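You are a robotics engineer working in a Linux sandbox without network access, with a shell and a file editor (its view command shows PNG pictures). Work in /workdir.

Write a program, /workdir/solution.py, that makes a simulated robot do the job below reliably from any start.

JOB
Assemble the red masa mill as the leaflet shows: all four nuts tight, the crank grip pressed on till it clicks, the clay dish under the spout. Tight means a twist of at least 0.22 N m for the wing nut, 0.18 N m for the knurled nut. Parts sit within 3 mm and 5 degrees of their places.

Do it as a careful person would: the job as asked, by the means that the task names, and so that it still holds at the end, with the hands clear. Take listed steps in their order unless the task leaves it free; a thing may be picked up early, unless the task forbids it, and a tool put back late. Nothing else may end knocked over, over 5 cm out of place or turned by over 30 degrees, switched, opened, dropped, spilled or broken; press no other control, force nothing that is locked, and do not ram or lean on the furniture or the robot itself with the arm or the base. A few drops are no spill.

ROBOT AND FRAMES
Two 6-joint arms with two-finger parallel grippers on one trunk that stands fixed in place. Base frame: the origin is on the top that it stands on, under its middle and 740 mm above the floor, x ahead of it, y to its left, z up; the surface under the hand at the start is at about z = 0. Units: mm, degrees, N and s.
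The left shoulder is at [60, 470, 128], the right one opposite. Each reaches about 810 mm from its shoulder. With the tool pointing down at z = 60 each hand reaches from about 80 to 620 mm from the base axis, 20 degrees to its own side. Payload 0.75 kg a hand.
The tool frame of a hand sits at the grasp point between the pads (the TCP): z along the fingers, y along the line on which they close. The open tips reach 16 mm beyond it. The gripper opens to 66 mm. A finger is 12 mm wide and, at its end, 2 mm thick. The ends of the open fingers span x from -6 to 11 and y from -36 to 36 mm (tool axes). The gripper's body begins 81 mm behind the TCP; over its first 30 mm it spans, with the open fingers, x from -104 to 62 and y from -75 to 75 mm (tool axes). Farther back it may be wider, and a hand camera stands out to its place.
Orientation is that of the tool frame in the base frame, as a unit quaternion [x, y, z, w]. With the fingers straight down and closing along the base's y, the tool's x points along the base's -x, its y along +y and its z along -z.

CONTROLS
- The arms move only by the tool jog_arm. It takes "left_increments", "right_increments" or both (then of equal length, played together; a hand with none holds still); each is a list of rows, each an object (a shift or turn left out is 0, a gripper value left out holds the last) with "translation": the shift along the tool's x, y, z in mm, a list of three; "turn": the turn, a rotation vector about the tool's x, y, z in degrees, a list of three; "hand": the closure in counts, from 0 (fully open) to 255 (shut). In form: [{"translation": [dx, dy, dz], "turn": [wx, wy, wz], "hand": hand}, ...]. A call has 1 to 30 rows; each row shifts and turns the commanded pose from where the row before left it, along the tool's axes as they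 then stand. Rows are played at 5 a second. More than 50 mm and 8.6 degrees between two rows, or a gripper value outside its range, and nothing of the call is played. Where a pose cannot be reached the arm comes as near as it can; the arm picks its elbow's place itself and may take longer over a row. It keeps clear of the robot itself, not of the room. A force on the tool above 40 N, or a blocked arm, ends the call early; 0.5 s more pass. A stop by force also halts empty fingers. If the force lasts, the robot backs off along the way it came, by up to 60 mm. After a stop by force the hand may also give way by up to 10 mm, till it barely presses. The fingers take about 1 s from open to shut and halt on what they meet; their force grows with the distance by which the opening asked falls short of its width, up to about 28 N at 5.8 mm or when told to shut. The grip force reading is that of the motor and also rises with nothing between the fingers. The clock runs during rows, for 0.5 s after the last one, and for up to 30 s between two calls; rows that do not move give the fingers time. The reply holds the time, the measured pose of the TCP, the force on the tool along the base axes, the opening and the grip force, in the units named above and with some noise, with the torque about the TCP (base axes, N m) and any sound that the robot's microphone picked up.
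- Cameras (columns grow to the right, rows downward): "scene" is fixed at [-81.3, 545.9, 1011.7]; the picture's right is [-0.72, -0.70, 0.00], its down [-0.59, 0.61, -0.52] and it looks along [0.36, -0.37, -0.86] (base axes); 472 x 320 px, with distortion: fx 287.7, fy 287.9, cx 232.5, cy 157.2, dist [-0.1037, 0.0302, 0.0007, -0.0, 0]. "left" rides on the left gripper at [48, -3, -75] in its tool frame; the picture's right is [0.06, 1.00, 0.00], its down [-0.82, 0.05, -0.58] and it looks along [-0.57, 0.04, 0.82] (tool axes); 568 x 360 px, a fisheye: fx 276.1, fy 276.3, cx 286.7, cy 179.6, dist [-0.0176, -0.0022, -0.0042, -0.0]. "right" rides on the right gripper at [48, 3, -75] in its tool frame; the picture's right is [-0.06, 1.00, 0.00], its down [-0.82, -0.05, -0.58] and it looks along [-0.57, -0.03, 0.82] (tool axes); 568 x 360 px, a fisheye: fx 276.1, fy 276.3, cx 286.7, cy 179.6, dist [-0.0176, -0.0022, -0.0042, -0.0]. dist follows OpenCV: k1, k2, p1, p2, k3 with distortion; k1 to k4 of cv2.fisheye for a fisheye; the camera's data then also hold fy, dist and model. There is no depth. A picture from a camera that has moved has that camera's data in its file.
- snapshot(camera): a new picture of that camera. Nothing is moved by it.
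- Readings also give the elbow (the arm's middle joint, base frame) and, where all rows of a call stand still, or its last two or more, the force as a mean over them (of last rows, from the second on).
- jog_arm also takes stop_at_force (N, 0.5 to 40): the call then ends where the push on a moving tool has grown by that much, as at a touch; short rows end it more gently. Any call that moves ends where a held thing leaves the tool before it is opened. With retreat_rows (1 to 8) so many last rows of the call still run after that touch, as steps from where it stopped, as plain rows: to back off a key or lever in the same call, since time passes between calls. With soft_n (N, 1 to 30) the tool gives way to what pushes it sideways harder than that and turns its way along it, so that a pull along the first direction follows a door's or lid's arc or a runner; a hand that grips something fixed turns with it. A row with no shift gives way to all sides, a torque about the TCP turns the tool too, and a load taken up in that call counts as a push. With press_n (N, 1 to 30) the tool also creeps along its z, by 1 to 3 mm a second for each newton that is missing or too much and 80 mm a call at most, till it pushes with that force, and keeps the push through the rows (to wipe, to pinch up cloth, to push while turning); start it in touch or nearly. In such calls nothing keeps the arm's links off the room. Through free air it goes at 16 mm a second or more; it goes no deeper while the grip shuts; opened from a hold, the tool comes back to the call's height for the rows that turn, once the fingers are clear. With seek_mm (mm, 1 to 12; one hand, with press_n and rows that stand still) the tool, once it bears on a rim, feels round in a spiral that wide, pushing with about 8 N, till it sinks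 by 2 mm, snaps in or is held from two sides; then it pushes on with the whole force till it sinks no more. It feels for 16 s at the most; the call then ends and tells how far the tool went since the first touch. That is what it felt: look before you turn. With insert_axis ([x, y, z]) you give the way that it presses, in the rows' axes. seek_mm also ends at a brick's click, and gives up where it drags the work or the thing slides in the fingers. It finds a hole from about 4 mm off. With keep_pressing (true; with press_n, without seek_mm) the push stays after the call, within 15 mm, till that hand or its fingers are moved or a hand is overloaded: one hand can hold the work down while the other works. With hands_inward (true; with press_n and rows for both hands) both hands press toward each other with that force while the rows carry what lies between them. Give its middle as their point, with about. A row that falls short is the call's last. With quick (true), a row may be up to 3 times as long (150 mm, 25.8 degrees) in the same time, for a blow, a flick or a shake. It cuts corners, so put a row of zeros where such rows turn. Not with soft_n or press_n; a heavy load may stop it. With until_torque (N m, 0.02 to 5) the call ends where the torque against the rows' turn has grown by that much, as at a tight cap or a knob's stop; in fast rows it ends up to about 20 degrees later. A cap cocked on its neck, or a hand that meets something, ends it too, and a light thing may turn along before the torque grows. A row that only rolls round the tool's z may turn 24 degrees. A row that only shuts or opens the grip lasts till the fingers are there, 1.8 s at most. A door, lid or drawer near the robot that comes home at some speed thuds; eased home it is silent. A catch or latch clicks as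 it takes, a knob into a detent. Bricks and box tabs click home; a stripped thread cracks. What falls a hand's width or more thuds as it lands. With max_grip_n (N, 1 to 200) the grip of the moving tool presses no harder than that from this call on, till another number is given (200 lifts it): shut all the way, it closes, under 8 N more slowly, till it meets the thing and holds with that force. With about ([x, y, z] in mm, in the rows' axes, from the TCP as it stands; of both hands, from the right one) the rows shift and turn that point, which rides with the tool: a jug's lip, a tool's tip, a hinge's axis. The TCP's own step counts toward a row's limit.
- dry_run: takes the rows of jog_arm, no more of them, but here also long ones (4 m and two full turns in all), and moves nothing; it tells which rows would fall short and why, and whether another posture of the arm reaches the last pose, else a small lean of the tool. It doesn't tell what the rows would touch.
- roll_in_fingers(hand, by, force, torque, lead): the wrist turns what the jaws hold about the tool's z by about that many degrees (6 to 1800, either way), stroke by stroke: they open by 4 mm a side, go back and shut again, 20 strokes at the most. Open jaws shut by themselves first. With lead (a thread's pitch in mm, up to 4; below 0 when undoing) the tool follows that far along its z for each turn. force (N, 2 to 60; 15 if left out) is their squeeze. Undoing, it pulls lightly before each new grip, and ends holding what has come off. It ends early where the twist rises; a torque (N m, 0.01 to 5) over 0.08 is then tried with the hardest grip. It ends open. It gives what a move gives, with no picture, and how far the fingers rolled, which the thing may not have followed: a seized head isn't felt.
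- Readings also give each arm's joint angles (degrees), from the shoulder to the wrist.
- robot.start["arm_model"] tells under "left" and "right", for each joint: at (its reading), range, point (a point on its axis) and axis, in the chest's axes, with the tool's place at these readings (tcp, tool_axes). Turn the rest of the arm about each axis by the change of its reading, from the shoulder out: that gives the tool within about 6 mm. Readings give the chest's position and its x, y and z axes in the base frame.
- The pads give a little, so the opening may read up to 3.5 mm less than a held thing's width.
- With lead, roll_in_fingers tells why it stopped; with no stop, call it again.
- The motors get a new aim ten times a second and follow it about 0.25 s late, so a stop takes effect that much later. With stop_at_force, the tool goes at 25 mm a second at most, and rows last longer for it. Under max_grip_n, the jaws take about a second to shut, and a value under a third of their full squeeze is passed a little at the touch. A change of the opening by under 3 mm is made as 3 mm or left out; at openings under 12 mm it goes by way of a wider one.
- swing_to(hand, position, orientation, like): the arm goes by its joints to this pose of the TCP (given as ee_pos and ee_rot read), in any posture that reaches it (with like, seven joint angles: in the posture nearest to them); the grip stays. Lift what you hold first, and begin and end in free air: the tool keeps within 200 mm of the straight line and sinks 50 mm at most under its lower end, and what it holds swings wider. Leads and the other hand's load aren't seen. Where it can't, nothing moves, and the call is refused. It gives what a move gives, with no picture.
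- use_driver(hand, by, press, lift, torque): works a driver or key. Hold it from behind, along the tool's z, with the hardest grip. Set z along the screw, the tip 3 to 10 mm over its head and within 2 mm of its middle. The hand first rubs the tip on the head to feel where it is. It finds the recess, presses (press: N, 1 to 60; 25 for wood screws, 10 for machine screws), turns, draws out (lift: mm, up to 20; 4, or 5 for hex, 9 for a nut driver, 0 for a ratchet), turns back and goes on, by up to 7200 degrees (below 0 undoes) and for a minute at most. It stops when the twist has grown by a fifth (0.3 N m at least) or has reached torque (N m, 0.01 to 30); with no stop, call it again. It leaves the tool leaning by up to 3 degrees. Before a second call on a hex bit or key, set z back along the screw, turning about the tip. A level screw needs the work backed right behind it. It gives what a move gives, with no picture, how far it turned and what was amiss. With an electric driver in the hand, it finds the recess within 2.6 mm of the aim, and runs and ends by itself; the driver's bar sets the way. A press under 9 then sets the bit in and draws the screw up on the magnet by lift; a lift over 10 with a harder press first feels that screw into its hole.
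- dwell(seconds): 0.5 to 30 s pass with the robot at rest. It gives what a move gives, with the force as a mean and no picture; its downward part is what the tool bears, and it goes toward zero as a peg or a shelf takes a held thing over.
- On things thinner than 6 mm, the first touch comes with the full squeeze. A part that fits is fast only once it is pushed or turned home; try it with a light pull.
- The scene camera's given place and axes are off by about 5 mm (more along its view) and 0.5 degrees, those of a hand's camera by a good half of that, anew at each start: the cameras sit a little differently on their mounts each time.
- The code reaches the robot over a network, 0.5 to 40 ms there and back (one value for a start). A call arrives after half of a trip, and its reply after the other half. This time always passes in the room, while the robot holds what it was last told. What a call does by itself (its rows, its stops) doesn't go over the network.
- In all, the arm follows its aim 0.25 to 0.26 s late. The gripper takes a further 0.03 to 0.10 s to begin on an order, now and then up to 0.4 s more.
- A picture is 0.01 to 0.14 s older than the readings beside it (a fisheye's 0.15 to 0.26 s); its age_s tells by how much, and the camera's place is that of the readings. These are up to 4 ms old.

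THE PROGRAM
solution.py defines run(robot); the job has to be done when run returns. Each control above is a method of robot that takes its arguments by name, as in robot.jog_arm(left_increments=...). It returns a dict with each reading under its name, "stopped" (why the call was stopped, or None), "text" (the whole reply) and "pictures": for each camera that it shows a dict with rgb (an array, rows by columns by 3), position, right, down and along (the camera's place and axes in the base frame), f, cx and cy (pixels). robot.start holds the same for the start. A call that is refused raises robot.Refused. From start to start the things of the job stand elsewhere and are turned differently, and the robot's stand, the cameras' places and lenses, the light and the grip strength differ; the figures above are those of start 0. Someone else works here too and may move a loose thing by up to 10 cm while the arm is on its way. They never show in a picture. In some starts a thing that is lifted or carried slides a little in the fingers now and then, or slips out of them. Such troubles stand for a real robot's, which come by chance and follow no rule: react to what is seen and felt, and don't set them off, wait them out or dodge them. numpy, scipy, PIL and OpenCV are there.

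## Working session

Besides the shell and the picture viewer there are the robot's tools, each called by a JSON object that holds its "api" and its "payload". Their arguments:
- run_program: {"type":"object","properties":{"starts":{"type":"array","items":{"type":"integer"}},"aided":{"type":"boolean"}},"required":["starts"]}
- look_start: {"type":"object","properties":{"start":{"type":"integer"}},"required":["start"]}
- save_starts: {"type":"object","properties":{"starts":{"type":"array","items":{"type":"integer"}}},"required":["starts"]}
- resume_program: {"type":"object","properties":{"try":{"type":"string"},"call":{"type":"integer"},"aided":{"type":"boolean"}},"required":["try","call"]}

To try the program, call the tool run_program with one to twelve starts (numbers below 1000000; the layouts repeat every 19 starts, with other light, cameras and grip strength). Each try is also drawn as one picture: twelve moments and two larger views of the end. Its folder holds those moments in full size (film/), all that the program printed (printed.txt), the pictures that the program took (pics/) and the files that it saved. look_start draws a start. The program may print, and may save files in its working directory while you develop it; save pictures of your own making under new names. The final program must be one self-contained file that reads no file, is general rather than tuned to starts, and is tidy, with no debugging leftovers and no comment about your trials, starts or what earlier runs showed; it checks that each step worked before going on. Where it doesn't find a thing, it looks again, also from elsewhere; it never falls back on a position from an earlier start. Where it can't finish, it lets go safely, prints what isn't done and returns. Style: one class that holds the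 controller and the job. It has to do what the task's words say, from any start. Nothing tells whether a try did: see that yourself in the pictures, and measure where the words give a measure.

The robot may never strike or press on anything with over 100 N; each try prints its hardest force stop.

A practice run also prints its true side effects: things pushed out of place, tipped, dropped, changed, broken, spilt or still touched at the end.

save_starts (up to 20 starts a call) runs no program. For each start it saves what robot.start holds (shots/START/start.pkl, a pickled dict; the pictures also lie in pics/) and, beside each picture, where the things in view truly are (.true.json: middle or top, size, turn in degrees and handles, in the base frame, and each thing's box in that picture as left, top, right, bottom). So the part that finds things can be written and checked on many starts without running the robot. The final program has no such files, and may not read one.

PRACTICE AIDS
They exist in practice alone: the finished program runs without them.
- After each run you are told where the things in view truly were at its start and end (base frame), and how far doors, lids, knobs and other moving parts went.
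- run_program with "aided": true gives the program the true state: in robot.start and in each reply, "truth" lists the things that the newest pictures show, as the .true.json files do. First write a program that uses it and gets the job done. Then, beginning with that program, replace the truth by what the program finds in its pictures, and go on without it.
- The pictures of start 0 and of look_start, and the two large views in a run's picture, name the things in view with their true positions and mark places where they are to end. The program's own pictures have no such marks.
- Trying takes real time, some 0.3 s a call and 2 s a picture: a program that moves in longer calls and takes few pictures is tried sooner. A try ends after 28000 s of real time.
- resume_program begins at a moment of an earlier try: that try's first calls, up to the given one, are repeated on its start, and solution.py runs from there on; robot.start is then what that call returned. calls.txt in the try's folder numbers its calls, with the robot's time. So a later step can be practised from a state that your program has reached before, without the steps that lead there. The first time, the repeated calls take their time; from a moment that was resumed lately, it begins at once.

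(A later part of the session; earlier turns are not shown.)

```bash
cd /workdir; sed -n 790,1140p src/g_job.py
```

```text
    def lower(self, arm, thing, height, pace=4, aside=(0, 0, 0)):
        """Lowers a held part towards a height over its seat, and returns the height that it gets to."""
        self.slide(arm, self.carrying(thing, height, aside), pace, rest=1, lead=np.zeros(6))
        return self.offset(thing)[2, 3]

    def rub(self, arm, thing, height, radius, aside=(0, 0, 0)):
        """Like lower, for a part that is held up: it first goes round in a circle under a light push, twisting to and fro."""
        level = max(height, self.offset(thing)[2, 3] - 5)
        circle = [radius * direction(36 * i) + 1.8 * (-1) ** i * UP for i in range(11)] + [0]
        way = [arm.joints_for(self.carrying(thing, level, np.add(aside, each)), 0) for each in circle]
        if all(joints is not None for joints in way):
            self.glide(arm, way, 7, 1, arm.lead_for(-3 * UP, thing.where()[:3, 3]), (1, 0, 1, 1, 1, 1))
        return self.lower(arm, thing, height, aside=aside)

    def descend(self, arm, thing, height):
        """Lowers a held part in stages, and stops where it stays held up."""
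        now = self.offset(thing)[2, 3]
        for stage in np.linspace(now, height, int(abs(now - height) // 14) + 2)[1:]:
            now = self.lower(arm, thing, stage, 6)
            if now > stage + 6:
                now = self.rub(arm, thing, stage, 1)
            if now > stage + 4:
                self.lower(arm, thing, now - 1)
                break

    def enter(self, arm, thing, gate):
        """Feels a held part into a narrow fit, trying farther and farther from where the cameras put it."""
        for attempt in range(12):
            aside = 0.6 * np.sqrt(attempt) * direction(137.5 * attempt) + UP * 1.2 * wrap(attempt, 3) * bool(thing.period)
            if attempt % 2 == 0:
                self.hold_over(arm, thing, gate + 5, 1.0)
                self.check_hold(arm, thing)
            self.hold_over(arm, thing, gate + 4, aside=aside)
            height = self.lower(arm, thing, gate - 7, aside=aside)
            # A nut goes only a little way on before its thread stops it.
            deep = gate - 3 + min(attempt / 2, 2.5) * bool(thing.perch)
            for radius in (1, 2, 3.2):
                if height >= deep or thing.perch and radius == 1:
                    height = self.rub(arm, thing, gate - 7, radius, aside)
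            if height < deep:
                return
            self.lower(arm, thing, gate + 4, aside=aside)
        raise Trouble(f'the {thing.name} does not go in')

    def bring(self, arm, thing):
        self.travel(arm, shifted(self.seat_of(thing, thing.perch), thing.way.approach) @ inverse(thing.place))
        self.watch(self.other(arm), thing)
        self.check_hold(arm, thing)

    def ratings(self, views, thing, heights):
        """How well the views bear out that a part sits at each of these heights over its seat."""
        for view in views:
            self.locate(view, self.mill)
        fits = [[view.fit(thing.shape, inverse(view.eye()) @ self.seat_of(thing, height), spread(1, 1, 1.5, 1.5, 1.5, 3),
                          self.hiders(view, thing), 2) for view in views] for height in heights]
        return np.array([max([fit.support for fit in row if fit], default=0) for row in fits])

    def inspect(self, thing):
        """Makes sure that a part that was let go has come to rest on its seat, and is neither hung up over it nor gone."""
        heights = np.arange(thing.perch, max(thing.perch, thing.way.drop) + 13, 6)
        for turn in (None, 25, -25):
            snapshots = map(self.snapshot, self.arms) if turn is None else [self.photograph(self.left, thing.place[:3, 3], 220, turn)]
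            views = [self.view(snapshot) for snapshot in snapshots if snapshot]
            ratings = self.ratings(views, thing, heights)
            if ratings[0] > max(0.3, ratings.max() - 0.1):
                self.believe(thing, self.seat_of(thing, thing.perch), spread(0.7, 0.7, 0.7, thing.wobble, thing.wobble, 4))
                for view in views:
                    self.locate(view, thing)
                return
        if ratings.max() < 0.35:
            self.put(thing, None)
            raise Trouble(f'the {thing.name} does not show on its seat')
        self.put(thing, self.seat_of(thing, heights[ratings.argmax()]))
        thing.rest = thing.place[2, 3]
        raise Trouble(f'the {thing.name} hangs over its seat')

    def release(self, arm, thing):
        """Lowers a part the rest of its way, lets go of it and looks how it sits."""
        self.descend(arm, thing, thing.way.drop or thing.perch - 2)
        self.let_go(arm, thing, self.seat_of(thing, thing.perch), SEATED)
        self.leave(arm)
        self.inspect(thing)
        thing.seated = True

    def fit(self, thing):
        """Takes a part to its seat from above."""
        arm = self.fetch(thing)
        self.bring(arm, thing)
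        for gate in thing.gates:
            self.enter(arm, thing, gate)
        if thing.onto == 'crank':
            self.descend(arm, thing, 4)
            self.swing_crank(arm)
        self.release(arm, thing)

    def place_dish(self, dish):
        """Takes the dish in under the spout from the front, just clear of the table, and shifts it till it stands right."""
        arm = self.fetch(dish)
        self.bring(arm, dish)
        for shift in (dish.way.approach * (0.8, 0.8, 0), 0):
            self.settle(arm, shifted(self.seat_of(dish, 5), shift) @ inverse(dish.place), dish.place[:3, 3], 1.5)
        for attempt in range(5):
            if attempt:
                self.set_fingers(arm, 0)
                self.believe(dish, inverse(arm.tool()) @ dish.place, IN_HAND, arm)
            self.check_hold(arm, dish)
            self.hold_over(arm, dish, 1)
            self.let_go(arm, dish, self.seat_of(dish), spread(3, 3, 1, 0.5, 0.5, 0))
            if dish in self.look(self.arms, [self.mill, dish]) and np.linalg.norm(self.offset(dish)[:2, 3]) < 1.5:
                break
        self.set_fingers(arm, 18)
        self.leave(arm)
        self.inspect(dish)
        dish.seated = True

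    # Screwing ----------------------------------------------------------------------------------

    def wrench_posture(self, arm, nut, point, width, stroke):
        """The joints at which a stroke of the wrist around a point can begin, with the hand as upright as may be."""
        obstacles, best = self.obstacles(arm, [nut]), (np.inf, None)
        for lean, azimuth in [(0, 0), *itertools.product(range(4, 25, 4), range(0, 360, 15))]:
            joints = arm.joints_for(pose(point, tool_axes(azimuth, lean)) @ pose(-TIP), 1)
            if joints is not None and lean / 4 < best[0]:
                rolls = [np.r_[joints[:5], roll] for roll in range(-170, 171, 10)]
                gaps = np.array([self.hand_gap(arm, obstacles, each, width, 4, 12) for each in rolls])
                for end in range(stroke // 10, len(rolls)):
                    cost = lean / 4 + 100 / max(gaps[end - stroke // 10:end + 1].min(), 0.1) ** 2 + (45 / joints[2]) ** 4
                    best = min(best, (cost, rolls[end]), key=lambda option: option[0])
        if best[0] > 15:
            raise Trouble(f'there is no room to turn the {nut.name}')
        return best[1]

    def roll(self, arm, width, end, step, shift=(0, 0, 0), **options):
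        """Sets the fingers, then turns the wrist to an angle; returns why the call was stopped, or ''."""
        aim = np.r_[arm.aim[:5], end]
        aim[:3] += np.linalg.solve(arm.levers(arm.joints, arm.tool()[:3, 3])[:3].T, shift)
        first = self.rows(arm, [np.r_[aim[:5], arm.aim[5]]])[0]
        count = int(abs(end - arm.aim[5]) // step) + 1
        rows = [dict(first, hand=closure(width))] + [{'turn': [0, 0, (arm.aim[5] - end) / count]}] * count
        stopped = self.order('jog_arm', **{arm.side + '_increments': rows}, **options)['stopped'] or ''
        arm.aim = aim
        if 'force' in stopped:
            self.take_over(arm)
            raise Trouble(f'the {arm.side} hand met something as it turned')
        if stopped:
            self.take_over(arm, np.r_[aim[:5], arm.joints[5]])
        return stopped

    def twist(self, arm):
        """The torque with which the hand turns clockwise about its own axis."""
        return np.dot(self.reply[arm.side + '_wrist_torque'], -arm.tool()[:3, 2])

    def stroke(self, arm, width, end, step, torque):
        """Turns clockwise to an angle of the wrist and returns the highest twist; ends early at a torque or a slip."""
        careful, peak = 0, 0
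        for _ in range(40):
            if careful:
                self.roll(arm, width, max(arm.aim[5] - 4, end), 5)
                careful -= self.twist(arm) < torque / 2
            elif 'torque' in self.roll(arm, width, end, step, until_torque=0.7 * torque):
                careful = 5
            peak = max(peak, self.twist(arm))
            if peak >= torque or self.twist(arm) < peak - 0.15 or arm.aim[5] < end + 1:
                break
        return peak

    def find_wings(self, view, nut):
        into, doubt = inverse(view.eye()), spread(1, 1, 2.5, 0.3, 0.3, 8)
        fits = [view.fit(nut.shape, into @ spun(nut.place, turn), doubt, self.hiders(view, nut), 2) for turn in range(0, 180, 15)]
        best = max(filter(None, fits), key=lambda fit: fit.support, default=None)
        if best and best.support > 0.35:
            nut.place = upright(*nut.place[:3, 3], yaw_of(view.eye() @ best.place))

    def straddle(self, arm, nut, point):
        """Puts the open fingers around a nut, and returns the posture from which strokes begin."""
        posture = self.wrench_posture(arm, nut, point, 42, 220)
        tool = arm.tool(posture)
        self.travel(arm, tool @ pose((0, 0, -26)), 42, rest=2)
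        self.belief.loosen((arm, 'bias'), spread(0.3, 0.3, 0.3, 0.05, 0.05, 0.05))
        view = self.view(self.snapshot(arm))
        self.locate(view, self.mill)
        if nut.period:
            self.find_wings(view, nut)
        self.settle(arm, tool, TIP, 0.8, 10)
        self.take_over(arm)
        return posture

    def turn_wing_nut(self, nut, firmly):
        """Turns a wing nut by half turns: most of the way down, with half-open fingers as pins, or firmly, by its hub."""
        arm, point, twist = self.left, self.seat_of(nut, 11)[:3, 3], 0
        self.park(self.right)
        posture = self.straddle(arm, nut, point)
        width, step, torque, slack = (0, 10, 0.55, 5) if firmly else (18, 24, 0.25, 35)
        for _ in range(8 if firmly else round(2 * nut.perch) - 1):
            wings = heading(inverse(arm.tool(posture))[:3, :3] @ nut.place[:3, 0])
            self.roll(arm, 42, posture[5] - max(wrap(wings - 80, 180) + 80, 0), 24, 0.6 * (point - carry(arm.tool(), TIP)))
            if firmly:
                self.set_fingers(arm, 22)
                self.steer(arm, TIP + (2.5, 0, 0), point - 4 * UP, 0.8)
            twist = self.stroke(arm, width, posture[5] - 215, step, torque)
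            nut.perch = max(nut.perch - 0.5, 0)
            nut.place = upright(*self.seat_of(nut, nut.perch)[:3, 3], heading(arm.tool()[:3, :3] @ direction(-slack - 40 * self.twist(arm))))
            if firmly or twist >= torque:
                self.take_over(arm)
            if twist >= torque:
                break
        self.set_fingers(arm, 42)
        self.leave(arm)
        if firmly and twist < torque:
            raise Trouble('a wing nut does not get tight')

    # The crank ---------------------------------------------------------------------------------

    def find_crank(self, arms):
        """Looks where the crank points, which a touch may have changed."""
        crank = self.named['crank']
        self.belief.loosen((crank, 'place'), spread(0.3, 0.3, 0.5, 1, 1, 4))
        if crank not in self.look(arms, [self.mill, crank]):
            raise Trouble('the crank is not in sight')

    def swing_crank(self, arm):
        """With a hand on the peg, brings the crank level and into the leaflet's direction."""
        crank, goal, axes = self.named['crank'], self.mill.place @ CRANK_PLACE, arm.tool()[:3, :3]
        hold, level = carry(inverse(arm.tool()) @ crank.place, PEG), upright(*goal[:3, 3], yaw_of(crank.place))
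        for share in np.linspace(0, 1, int(abs(yaw_of(inverse(level) @ goal)) // 8) + 2):
            self.slide(arm, pose(carry(between(level, goal, share), PEG), axes) @ pose(-hold), 6)
        self.steer(arm, hold, carry(goal, PEG), 1.5)
        self.believe(crank, goal, SEATED)

    def take_crank(self, arm):
        """Takes the crank's peg from the side."""
        crank, obstacles = self.named['crank'], self.obstacles(arm)
        tools = [pose(carry(crank.place, PEG), tool_axes(yaw_of(self.mill.place @ CRANK_PLACE) + turn, lean)) @ inverse(PINCH)
                 for turn in (0, -10, -20) for lean in (-55, -60)]
        tool = min(tools, key=lambda tool: self.strain(arm, obstacles, tool, 21))
        self.travel(arm, self.hover(arm, tool, 21), 21, rest=2)
        self.find_crank([arm])
        self.close_in(arm, pose(carry(crank.place, PEG), tool[:3, :3]) @ inverse(PINCH), 7)
        self.swing_crank(arm)
        self.take_over(arm)

    def tighten_knurled_nut(self, nut):
        """The right hand keeps the spindle from turning, by the crank, while the left one screws the nut down."""
        arm, twists = self.left, [0, 0]
        self.park(arm)
        self.take_crank(self.right)
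        posture = self.straddle(arm, nut, self.seat_of(nut, nut.perch + 7)[:3, 3])
        while min(twists[-2:]) < 0.27 and len(twists) < 22:
            point = self.seat_of(nut, nut.perch + 7)[:3, 3]
            self.roll(arm, 40, posture[5], 24, 0.6 * (point - carry(arm.tool(), TIP)))
            self.steer(arm, TIP + (2.5, 0, 0), point, 2)
            twists.append(self.stroke(arm, 0, posture[5] - 215, 16, 0.33))
            self.take_over(arm)
            nut.perch = max(nut.perch - 0.5, 0)
        self.believe(nut, self.seat_of(nut, nut.perch), SEATED)
        for each, width in ((arm, 40), (self.right, 21)):
            self.set_fingers(each, width)
            self.leave(each)
        if min(twists[-2:]) < 0.27:
            raise Trouble('the knurled nut does not get tight')
        self.find_crank(self.arms)

    def press_grip(self, grip):
        """Pushes on the crank grip with shut fingers, harder and harder, till it snaps on."""
        corner, options = np.array([9.0, 0, 16]), []
        for arm, lean in itertools.product(self.arms, range(10, 46, 5)):
            top = carry(grip.place, (0, 0, 42))
            tool = pose(top, tool_axes(self.bearing(arm, top), lean)) @ pose(-corner)
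            options.append((lean / 10 + self.strain(arm, self.obstacles(arm, self.arms), raised(tool, 22), 0), arm, tool))
        _, arm, tool = min(options, key=lambda option: option[0])
        self.park(self.other(arm))
        self.travel(arm, raised(tool, 22), 0, rest=2)
        self.belief.loosen((grip, 'place'), spread(2, 2, 0.5, 0.5, 0.5, 0))
        self.look([arm], [self.mill, grip])
        self.settle(arm, pose(carry(grip.place, (0, 0, 45)), tool[:3, :3]) @ pose(-corner), corner, 1)
        self.take_over(arm)
        aims, top = [arm.aim], carry(self.mill.place @ CRANK_PLACE, PEG)
        while 'snap' not in self.heard and self.reply[arm.side + '_force'][2] < 32 and len(aims) < 12:
            at = carry(arm.tool(), corner)
            levers = arm.levers(arm.joints, at).T * (1, 1, 1, 0, 1, 0)
            aims.append(arm.aim + arm.lead_for(-4 * UP, at) + np.linalg.pinv(levers) @ np.clip((top - at) * (0.6, 0.6, 0), -2, 2))
            self.play(arm, aims[-1:], rest=2)
        self.play(arm, aims[::-1])
        self.slide(arm, raised(arm.tool(), 22), 6)
        if 'snap' not in self.heard:
            raise Trouble('the crank grip does not click')

    # The job -----------------------------------------------------------------------------------

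    def recover(self, put_back=False, giving_up=False):
        """After trouble: learns whether a part is still held, and gets both hands out into the open."""
        for arm in self.arms:
            self.take_over(arm)
            thing = arm.load
            if thing and (arm.width < 0.5 or abs(arm.width - thing.way.grip.width) > 6):
                self.believe(thing, None, ON_TABLE)
            if not arm.load:
                self.set_fingers(arm, min(arm.width + 10, OPEN))
            self.leave(arm)
            if arm.load and (giving_up or put_back and thing.name != 'spindle'):
                self.set_down(arm, thing, thing.way.start)

    def persist(self, step):
        """Tries a step a few times; True once it has worked."""
        for attempt in range(5):
            try:
                if attempt:
                    self.recover(put_back=attempt % 2 == 0)
                step()
                return True
            except (Trouble, self.robot.Refused) as trouble:
                print('Trouble:', trouble)
        return False

    def steps(self):
        """The job in the order of the leaflet."""
        nuts = [thing for thing in self.things if thing.name == 'wing nut']
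        yield 'finding the mill and its parts', self.get_ready
        for thing in self.things[2:-1]:
            yield f'fitting the {thing.name}', functools.partial(self.fit, thing)
            if thing is nuts[-1]:
                # All three go most of the way down first, so that the plate stays level; then twice round.
                for firmly, nut in itertools.product((False, True, True), nuts):
                    yield 'tightening the wing nuts', functools.partial(self.turn_wing_nut, nut, firmly)
            elif thing.name == 'knurled nut':
                yield 'tightening the knurled nut', functools.partial(self.tighten_knurled_nut, thing)
            elif thing.name == 'crank grip':
                yield 'pressing the crank grip on', functools.partial(self.press_grip, thing)
        yield 'putting the dish under the spout', functools.partial(self.place_dish, self.things[-1])
        yield 'taking the hands away', lambda: [self.park(arm) for arm in self.arms]

    def run(self):
        steps = list(self.steps())
        while steps and self.persist(steps[0][1]):
            steps.pop(0)
        if steps:
            self.persist(lambda: self.recover(giving_up=True))
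            self.persist(steps[-1][1])
            print('Not done:', '; '.join(dict.fromkeys(title for title, _ in steps)))
        else:
            print('The mill is assembled.')
```

```bash
cd /workdir; cat src/e_parts.py src/f_plan.py
```

```text
# ----------------------------------------------------------------------------------------------
# The mill and its parts. Each has its origin in the middle of its underside, with z up.
# ----------------------------------------------------------------------------------------------

STUDS = [86.3 * direction(angle) for angle in (0, 120, 240)]
ROUND = range(0, 360, 15)
SQUARE = (0, 90, 180, 270)
CRANK_PLACE = upright(0, 0, 204.7, -90)     # in the leaflet the crank points to the right, along the bridge
PEG = np.array([110.5, 0, 21])              # the middle of the crank's peg

# Redness, blueness and lightness beside the table's, and how widely each may differ.
BRASS = (0.37, -0.5, -0.35), (0.15, 0.25, 0.6)
WOOD = (0.31, -0.16, -0.04), (0.12, 0.15, 0.3)
GREY = (0.13, 0.07, 0), (0.07, 0.09, 0.4)
BLACK = (0.1, 0.14, -0.95), (0.08, 0.1, 0.35)
BROWN = (0.57, -0.2, -0.25), (0.2, 0.17, 0.4)
RED = (0.9, 0, -0.65), (0.3, 0.15, 0.4)
TELLING = ('dish', 'gasket', 'bridge', 'bronze bush', 'nylon bush', 'block', 'upper plate', 'hopper', 'grinding plate', 'wiper',
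           'crank', 'crank grip', 'knurled nut', 'worm', 'wing nut')


def mill_shape():
    shape = Shape().turned([(11, 47), (11, 61), (59.8, 61), (59.8, 89.8), (70, 89.8), (70, 92.8), (75, 92.8), (74, 89.8),
                            (74, 50), (40, 50), (40, 8.2)], rings=(1, 3, 6, 8), flanks=(7,))
    for stud in STUDS:
        shape.turned([(0, 116), (2.8, 116), (2.8, 89.1)], stud[:2], rings=(1,))
        shape.turned([(0, 89.1), (13.2, 89.1), (13.2, 75), (0, 75)], stud[:2], rings=(1,))
    for side in (1, -1):
        shape.turned([(0, 198.7), (4, 198.7), (4, 180.7), (7.3, 180.7), (7.3, 23), (13, 23), (13, 8.2)], (0, side * 108.3),
                     rings=(1, 3), flanks=(1, 3))
        shape.box((-11.9, side * 121.7, 0), (11.9, side * 142.1, 6.1))
    return shape.box((-51.4, -121.7, 0), (51.4, 121.7, 8.2)).box((-103, -30, 50), (-66, 30, 74), edges='')


def block_shape():
    return Shape().box((-69, -34.8, 0), (30, 34.8, 27)).box((-53.6, -24.4, 27), (-43.4, 24.4, 36.5))


def bush_shape(flange, body, length):
    profile = [(6.2, 0), (body, 0), (body, length), (flange, length), (flange, length + 10), (7.5, length + 10),
               (6.2, length + 8.7), (6.2, 0)]
    return Shape().turned(profile, rings=(1, 3, 4, 6), flanks=(1, 3))


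def spindle_shape():
    shape = Shape().turned([(0, 182), (2.9, 182), (2.9, 166.4)], rings=(1,))
    shape.turned([(0, 153.2), (6, 153.2), (6, 90)], rings=(1,)).turned([(0, 0), (6, 0), (6, 20)], rings=(1,))
    shape.box((-7, -7, 20), (7, 7, 87.5), edges='z').square(14, 87.5)
    return shape.box((-4.1, -4.1, 153.2), (4.1, 4.1, 166.4), edges='z').square(8.2, 166.4)


def wiper_shape():
    shape = Shape().turned([(0, 9), (16.2, 9), (16.2, 18), (0, 18)]).square(14.4, 18)
    for angle in SQUARE:
        shape.box((16.5, -1.7, 0), (56, 1.7, 18), upright(0, 0, 0, angle))
    return shape


def plate_shape():
    return Shape().turned([(0, 0), (50, 0), (50, 10), (14.8, 10), (14.8, 24), (0, 24)], rings=(1, 2, 4)).square(14.4, 24)


def worm_shape():
    shape = Shape().turned([(0, 0), (12.4, 0), (12.4, 34), (0, 34)], rings=(2,), flanks=()).square(14.2, 34)
    return shape.turned([(12.4, 1), (16.5, 2), (16.5, 28), (12.4, 30)], rings=(), flanks=())


def upper_shape():
    shape = Shape().turned([(20.7, 0), (73.5, 0), (73.5, 10), (26.5, 10), (26.5, 30), (20.7, 30), (20.7, 0)],
                           rings=(1, 2, 4, 5), flanks=(3,))
    for stud in STUDS:
        shape.turned([(3.6, 0), (11.6, 0), (11.6, 10), (3.6, 10), (3.6, 0)], stud[:2], rings=(2, 3), flanks=())
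    return shape


def wing_nut_shape():
    shape = Shape().turned([(3.1, 0), (6.8, 0), (6.8, 10.3), (3.1, 10.3), (3.1, 0)], rings=(1, 2, 3), flanks=(1,))
    wing = np.array([(6.8, 0, 2.8), (11.8, 0, 5.8), (16.3, 0, 11.3), (16.3, 0, 16.6), (14.5, 0, 18.4), (8.9, 0, 18.4),
                     (6.8, 0, 10.3)])
    for end in (1, -1):
        faces = [wing * (end, 1, 1) + (0, side, 0) for side in (1.8, -1.8)]
        shape.path(*faces[0]).path(*faces[1]).path(faces[0][3], faces[1][3]).solid(np.vstack(faces))
    return shape


def bridge_shape():
    shape = Shape().turned([(10.3, 0), (18.5, 0), (18.5, 14), (11.3, 14), (10.3, 13), (10.3, 0)], rings=(1, 2, 4), flanks=(1,))
    for end in (1, -1):
        shape.turned([(4.3, 0), (11.9, 0), (11.9, 14), (5.3, 14), (4.3, 13), (4.3, 0)], (end * 108, 0), (1, 2, 4), (1,))
        shape.box((end * 15, -9, 1), (end * 100, 9, 12.5), edges='x')
    return shape


def crank_shape():
    shape = Shape().turned([(0, 0), (14, 0), (14, 14), (0, 14)]).square(8.6, 14).box((12, -6.6, 0), (100, 6.6, 8.2), edges='x')
    return shape.turned([(0, 0), (12.4, 0), (12.4, 8.9), (3.6, 8.9), (3.6, 29.5), (0, 29.5)], (110.5, 0), rings=(1, 2, 4))


def ring_shape(inner, outer, height):
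    return Shape().turned([(inner, 0), (outer, 0), (outer, height), (inner, height), (inner, 0)], rings=(1, 2, 3), flanks=())


def hopper_shape():
    return Shape().turned([(27, 0), (30, 0), (30, 20), (63, 70), (60.5, 70), (27, 20), (27, 0)], rings=(1, 3, 4, 5), flanks=(1, 2))


def knurled_nut_shape():
    return Shape().turned([(0, 0), (13.7, 0), (13.7, 13), (8, 16), (0, 17)], rings=(1, 2), flanks=(1,))


def grip_shape():
    return Shape().turned([(0, 0), (11.6, 0), (11.7, 23), (13.9, 33.3), (9, 42), (0, 42)], rings=(1, 3, 4), flanks=(1, 2, 3))


def dish_shape():
    return Shape().turned([(0, 0), (34, 0), (46, 10), (55, 39), (52, 39), (43, 12), (32, 4), (0, 4)], rings=(2, 3, 4), flanks=(2,))


Grip = collections.namedtuple('Grip', 'cost tool width')


def holds(width, point, leans, azimuths=(0,), spins=ROUND, slant=0, cost=0):
    """Grips whose fingertips reach down to a point, with a cost that grows along the list of leans."""
    grips = []
    for (rank, lean), azimuth, spin in itertools.product(enumerate(leans), azimuths, spins):
        pinch = pose(point + UP * (4 * np.cos(lean * DEG) + 5 * abs(np.sin(lean * DEG))), tool_axes(azimuth, lean))
        tipped = pose(point, rotation((slant * DEG, 0, 0))) @ pose(np.negative(point))
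        grips.append(Grip(cost + rank / 2, upright(0, 0, 0, spin) @ tipped @ pinch @ inverse(PINCH), width))
    return grips


@dataclasses.dataclass(eq=False, repr=False)
class Thing:
    """A part: its looks, how it is held and fitted, and its place in the base frame or in a hand."""

    name: str
    shape: Shape
    colour: tuple
    period: float = 0           # the turn after which it looks the same; 0 if it is round
    grips: list = ()
    onto: str = 'mill'          # what it is fitted to
    seat: np.ndarray = None     # its place on that
    turns: tuple = ROUND        # the turns at which it fits its seat
    gates: tuple = ()           # heights over the seat at which it enters a narrow fit
    perch: float = 0            # the height over the seat at which it rests before it is screwed or pressed home
    drop: float = 0             # how far above the seat the fingers may have to let go
    wobble: float = 0.3         # by how many degrees it may lean on its seat
    rest: float = 0             # its height as it lies ready
    stand: tuple = None         # what it lies ready on, and where on that
    tilts: tuple = ()           # the angles at which it may come to lie when it falls over
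    place: np.ndarray = None
    holder: Arm = None
    way: 'Way' = None           # how it is being brought to its seat
    turn: float = 0
    seated: bool = False

    def __post_init__(self):
        self.fine, self.coarse = self.shape.cloud(3), self.shape.cloud(8)
        self.size = np.linalg.norm(self.coarse, axis=1).max()
        turns = [rotation((tilt * DEG, 0, 0)) for tilt in (0, *self.tilts)]
        self.poses = [pose(-UP * (self.fine @ turn[2]).min(), turn) for turn in turns]

    def where(self):
        return self.place if self.holder is None else self.holder.tool() @ self.place


def make_things():
    """The mill, the block that the spindle stands in, and the parts in the order of the leaflet."""
    any_lean, steep = (0, 10, -10, 20, -20, 30, 40, 45, -35, -45), (-45, -40, 45, 50, -50, 40, 35, 55, 30, 20)
    wing_nut_grips = [grip for spin in (0, 15, -15, 30, -30, 45, -45)
                      for grip in holds(13, (0, 0, 3), any_lean, (0, 180), (spin,), cost=(spin / 25) ** 2)]
    crank_grips = [grip for x in (26, 50, 80) for grip in holds(13, (x, 0, 3), any_lean, (0, 180), (0,), cost=x / 13 - 2)]
    return [
        Thing('mill', mill_shape(), RED, 360),
        Thing('block', block_shape(), WOOD, 360),
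        Thing('bronze bush', bush_shape(15.7, 10.6, 12), BRASS, 0, holds(31, (0, 0, 15), any_lean) + holds(21, (0, 0, 3), (135, -135), cost=9),
              'mill', upright(0, 0, 49), gates=(12,), tilts=(67, 90, 180)),
        Thing('spindle', spindle_shape(), GREY, 90, holds(13, (0, 0, 72), (55, 50, 60, 65), spins=SQUARE),
              'mill', upright(0, 0, 49, 28), SQUARE, (21.5,), wobble=1.5, stand=('block', upright(0, 0, 7))),
        Thing('wiper', wiper_shape(), GREY, 90, holds(31, (0, 0, 9), steep, (45,), SQUARE),
              'spindle', upright(0, 0, 14), SQUARE, (139, 74), drop=50),
        Thing('grinding plate', plate_shape(), GREY, 90, holds(29, (0, 0, 13), steep),
              'spindle', upright(0, 0, 32), SQUARE, (121, 56), drop=40),
        Thing('worm', worm_shape(), GREY, 90, holds(32, (0, 0, 17), steep),
              'spindle', upright(0, 0, 56), SQUARE, (97, 32), drop=20, tilts=(90,)),
        Thing('gasket', ring_shape(59.8, 69.5, 4), BROWN, 0, holds(9, (0, 64.6, -1), any_lean, (0, 180)),
              'mill', upright(0, 0, 90), drop=10, rest=14),
        Thing('upper plate', upper_shape(), GREY, 120, holds(53, (0, 0, 14), steep),
              'mill', upright(0, 0, 94), (0, 120, 240), (45, 22)),
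        *(Thing('wing nut', wing_nut_shape(), BRASS, 180, wing_nut_grips,
                'mill', pose(stud + UP * 104), gates=(12,), perch=6) for stud in STUDS),
        Thing('hopper', hopper_shape(), GREY, 0, holds(2, (0, 52.8, 56.7), (0, 10, -10), (0, 180), slant=-33.5),
              'mill', upright(0, 0, 104), gates=(20,)),
        Thing('bridge', bridge_shape(), RED, 180, holds(36, (0, 0, 4), any_lean, spins=(0, 180))
              + holds(36, (0, 0, 4), any_lean, spins=(-30, 30, 150, 210), cost=2),
              'mill', upright(0, 0, 180.2, 90), (0, 180), (18,)),
        Thing('nylon bush', bush_shape(14.7, 9.6, 14), BLACK, 0, holds(29, (0, 0, 17), any_lean) + holds(19, (0, 0, 4), (135, -135), cost=9),
              'spindle', upright(0, 0, 131.2), gates=(34.7, 21.3, 14), tilts=(70, 90, 180)),
        Thing('crank', crank_shape(), GREY, 360, crank_grips + holds(7, (110.5, 0, 12), any_lean, range(0, 360, 30), (0,), cost=6),
              'spindle', upright(0, 0, 155.7), SQUARE, (26.3, 10.7), wobble=2),
        Thing('washer', ring_shape(3.4, 11.9, 3), GREY, 0, holds(23, (0, 0, -2), any_lean),
              'spindle', upright(0, 0, 169.7), gates=(12.3,), drop=8, stand=('block', upright(-48.5, 0, 37))),
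        Thing('knurled nut', knurled_nut_shape(), BLACK, 0, holds(27, (0, 0, 4), any_lean),
              'spindle', upright(0, 0, 172.7), gates=(9.3,), perch=5, tilts=(90,)),
        Thing('crank grip', grip_shape(), BROWN, 0, holds(24, (0, 0, 16), any_lean),
              'crank', upright(110.5, 0, 8.9), gates=(20.6,), tilts=(86,)),
        Thing('dish', dish_shape(), BROWN, 0, holds(3, (0, 49.3, 25), (0, 10, 20, -10), (0, 180), slant=-17),
              'mill', upright(-120, 0, 0)),
    ]


# ----------------------------------------------------------------------------------------------
# Searching: several views put together into a plan of the table, in which the parts are sought.
# ----------------------------------------------------------------------------------------------

class Plan:
    """Edges and colours of a patch of the table as seen from above, level by level."""

    CELL = 1.5

    def __init__(self, views, low, high):
        self.views, self.layers = views, {}
        self.knots = np.dstack(np.meshgrid(*(np.arange(a, b, 8 * self.CELL) for a, b in zip(low, high)), indexing='ij'))
        self.places = cv2.resize(self.knots, None, fx=8, fy=8)
        self.free, self.tints = np.ones(self.places.shape[:2], np.float32), []
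        for view in views:
            red, green, blue = np.moveaxis(np.log(view.image() + 10), 2, 0)
            around = cv2.medianBlur(view.rgb[..., 1].astype(np.uint8), 61)
            tint = np.dstack([red - green, blue - green, green - np.log(around + np.float32(10))])
            table = tint[(view.open > 0) & (red - green < -0.06) & (blue < green)]
            self.tints.append(np.float16(tint - np.median(table, axis=0) if len(table) > 3000 else tint))

    def layer(self, height):
        """Five channels: the edges' strength by their doubled angle, redness, blueness and lightness."""
        if height not in self.layers:
            total, weights = np.zeros(self.places.shape[:2] + (5,), np.float32), np.full(self.places.shape[:2], 0.1, np.float32)
            for view, tint in zip(self.views, self.tints):
                points = carry(inverse(view.eye()), np.insert(self.knots, 2, height, axis=2))
                near = (300 / np.linalg.norm(points, axis=2)) ** 4 * view.shows(points)
                if near.max() > 0.2:
                    box = tuple(slice(i.min(), i.max() + 1) for i in np.nonzero(near > 0.2))
                    pixels, near = (cv2.resize(a[box].astype(np.float32), None, fx=8, fy=8) for a in (view.project(points), near))
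                    box = tuple(slice(8 * part.start, 8 * part.stop) for part in box)
                    weight = near * cv2.erode(view.at(view.open, pixels, cv2.INTER_NEAREST), None)
                    colours = view.at(np.float32(tint), pixels)
                    edges = doubled_edges(*(cv2.Scharr(colours, -1, *way) / 32 for way in ((0, 1), (1, 0))))
                    total[box] += np.dstack([edges, colours]) * weight[..., None]
                    weights[box] += weight
            self.layers[height] = np.float16(cv2.split(cv2.GaussianBlur(total / weights[..., None], (0, 0), 0.6)))
        return self.layers[height]

    def strike(self, points):
        """Leaves out the cells under these points, which belong to something known."""
        cells = np.round((points[:, :2] - self.places[8, 8]) / self.CELL).astype(int) + 8
        taken = np.zeros_like(self.free)
        taken[tuple(cells[((cells >= 0) & (cells < taken.shape)).all(1)].T)] = 1
        self.free *= 1 - cv2.dilate(taken, np.ones((5, 5)))

    def add(self, score, image, point, factor):
        """Adds to each cell's score what the image holds at a point's distance from it."""
        i, j = np.round(point[:2] / self.CELL).astype(int)
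        rows, columns = score.shape
        to = score[max(-i, 0):rows - max(i, 0), max(-j, 0):columns - max(j, 0)]
        cv2.scaleAdd(image[max(i, 0):rows - max(-i, 0), max(j, 0):columns - max(-j, 0)], factor, to, to)

    def candidates(self, thing, rest, count):
        """The places where the plan looks most like the thing in a resting pose, each with its score."""
        eye, draw = rest[2, :3] * 1e4, np.random.default_rng(0)
        edges, tangents = thing.shape.outline(eye, self.CELL)
        level = draw.permutation(np.nonzero((abs(tangents @ rest[2, :3]) < 0.45) & ~thing.shape.hides(edges, eye))[0])[:60]
        edges, tangents = carry(rest, edges), tangents @ rest[:3, :3].T
        face = carry(rest, draw.permutation(thing.fine[~thing.shape.hides(thing.fine, eye, 0.1)])[:30])
        *heights, middle = 5 * np.round((np.r_[edges[level, 2], face[:, 2].mean()] + thing.rest) / 5)
        layers = {height: [channel * self.free for channel in self.layer(height)[:2]] for height in set(heights)}
        unlike = sum(((tint - mean) / width) ** 2 for tint, mean, width in zip(np.float32(self.layer(middle)[2:]), *thing.colour))
        likeness = np.exp(-unlike / 2) * self.free
        best, yaws = np.full((2, *likeness.shape), -1.0)
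        for yaw in np.arange(0, 360 if on_its_side(rest) else thing.period or 1, 3 * self.CELL / thing.size / DEG):
            turn, score = upright(0, 0, 0, yaw), np.zeros_like(likeness)
            for point in carry(turn, face):
                self.add(score, likeness, point, 1 / len(face))
            for point, (x, y, _), height in zip(carry(turn, edges[level]), carry(turn, tangents[level]), heights):
                self.add(score, layers[height][0], point, (y * y - x * x) / len(level))
                self.add(score, layers[height][1], point, -2 * x * y / len(level))
            yaws[score > best] = yaw
            best = np.maximum(best, score)
        found = []
        for _ in range(count):
            cell = np.unravel_index(best.argmax(), best.shape)
            found.append((best[cell], upright(*self.places[cell], thing.rest, yaws[cell]) @ rest))
            best[np.linalg.norm(self.places - self.places[cell], axis=2) < 20] = -1
        return found
```

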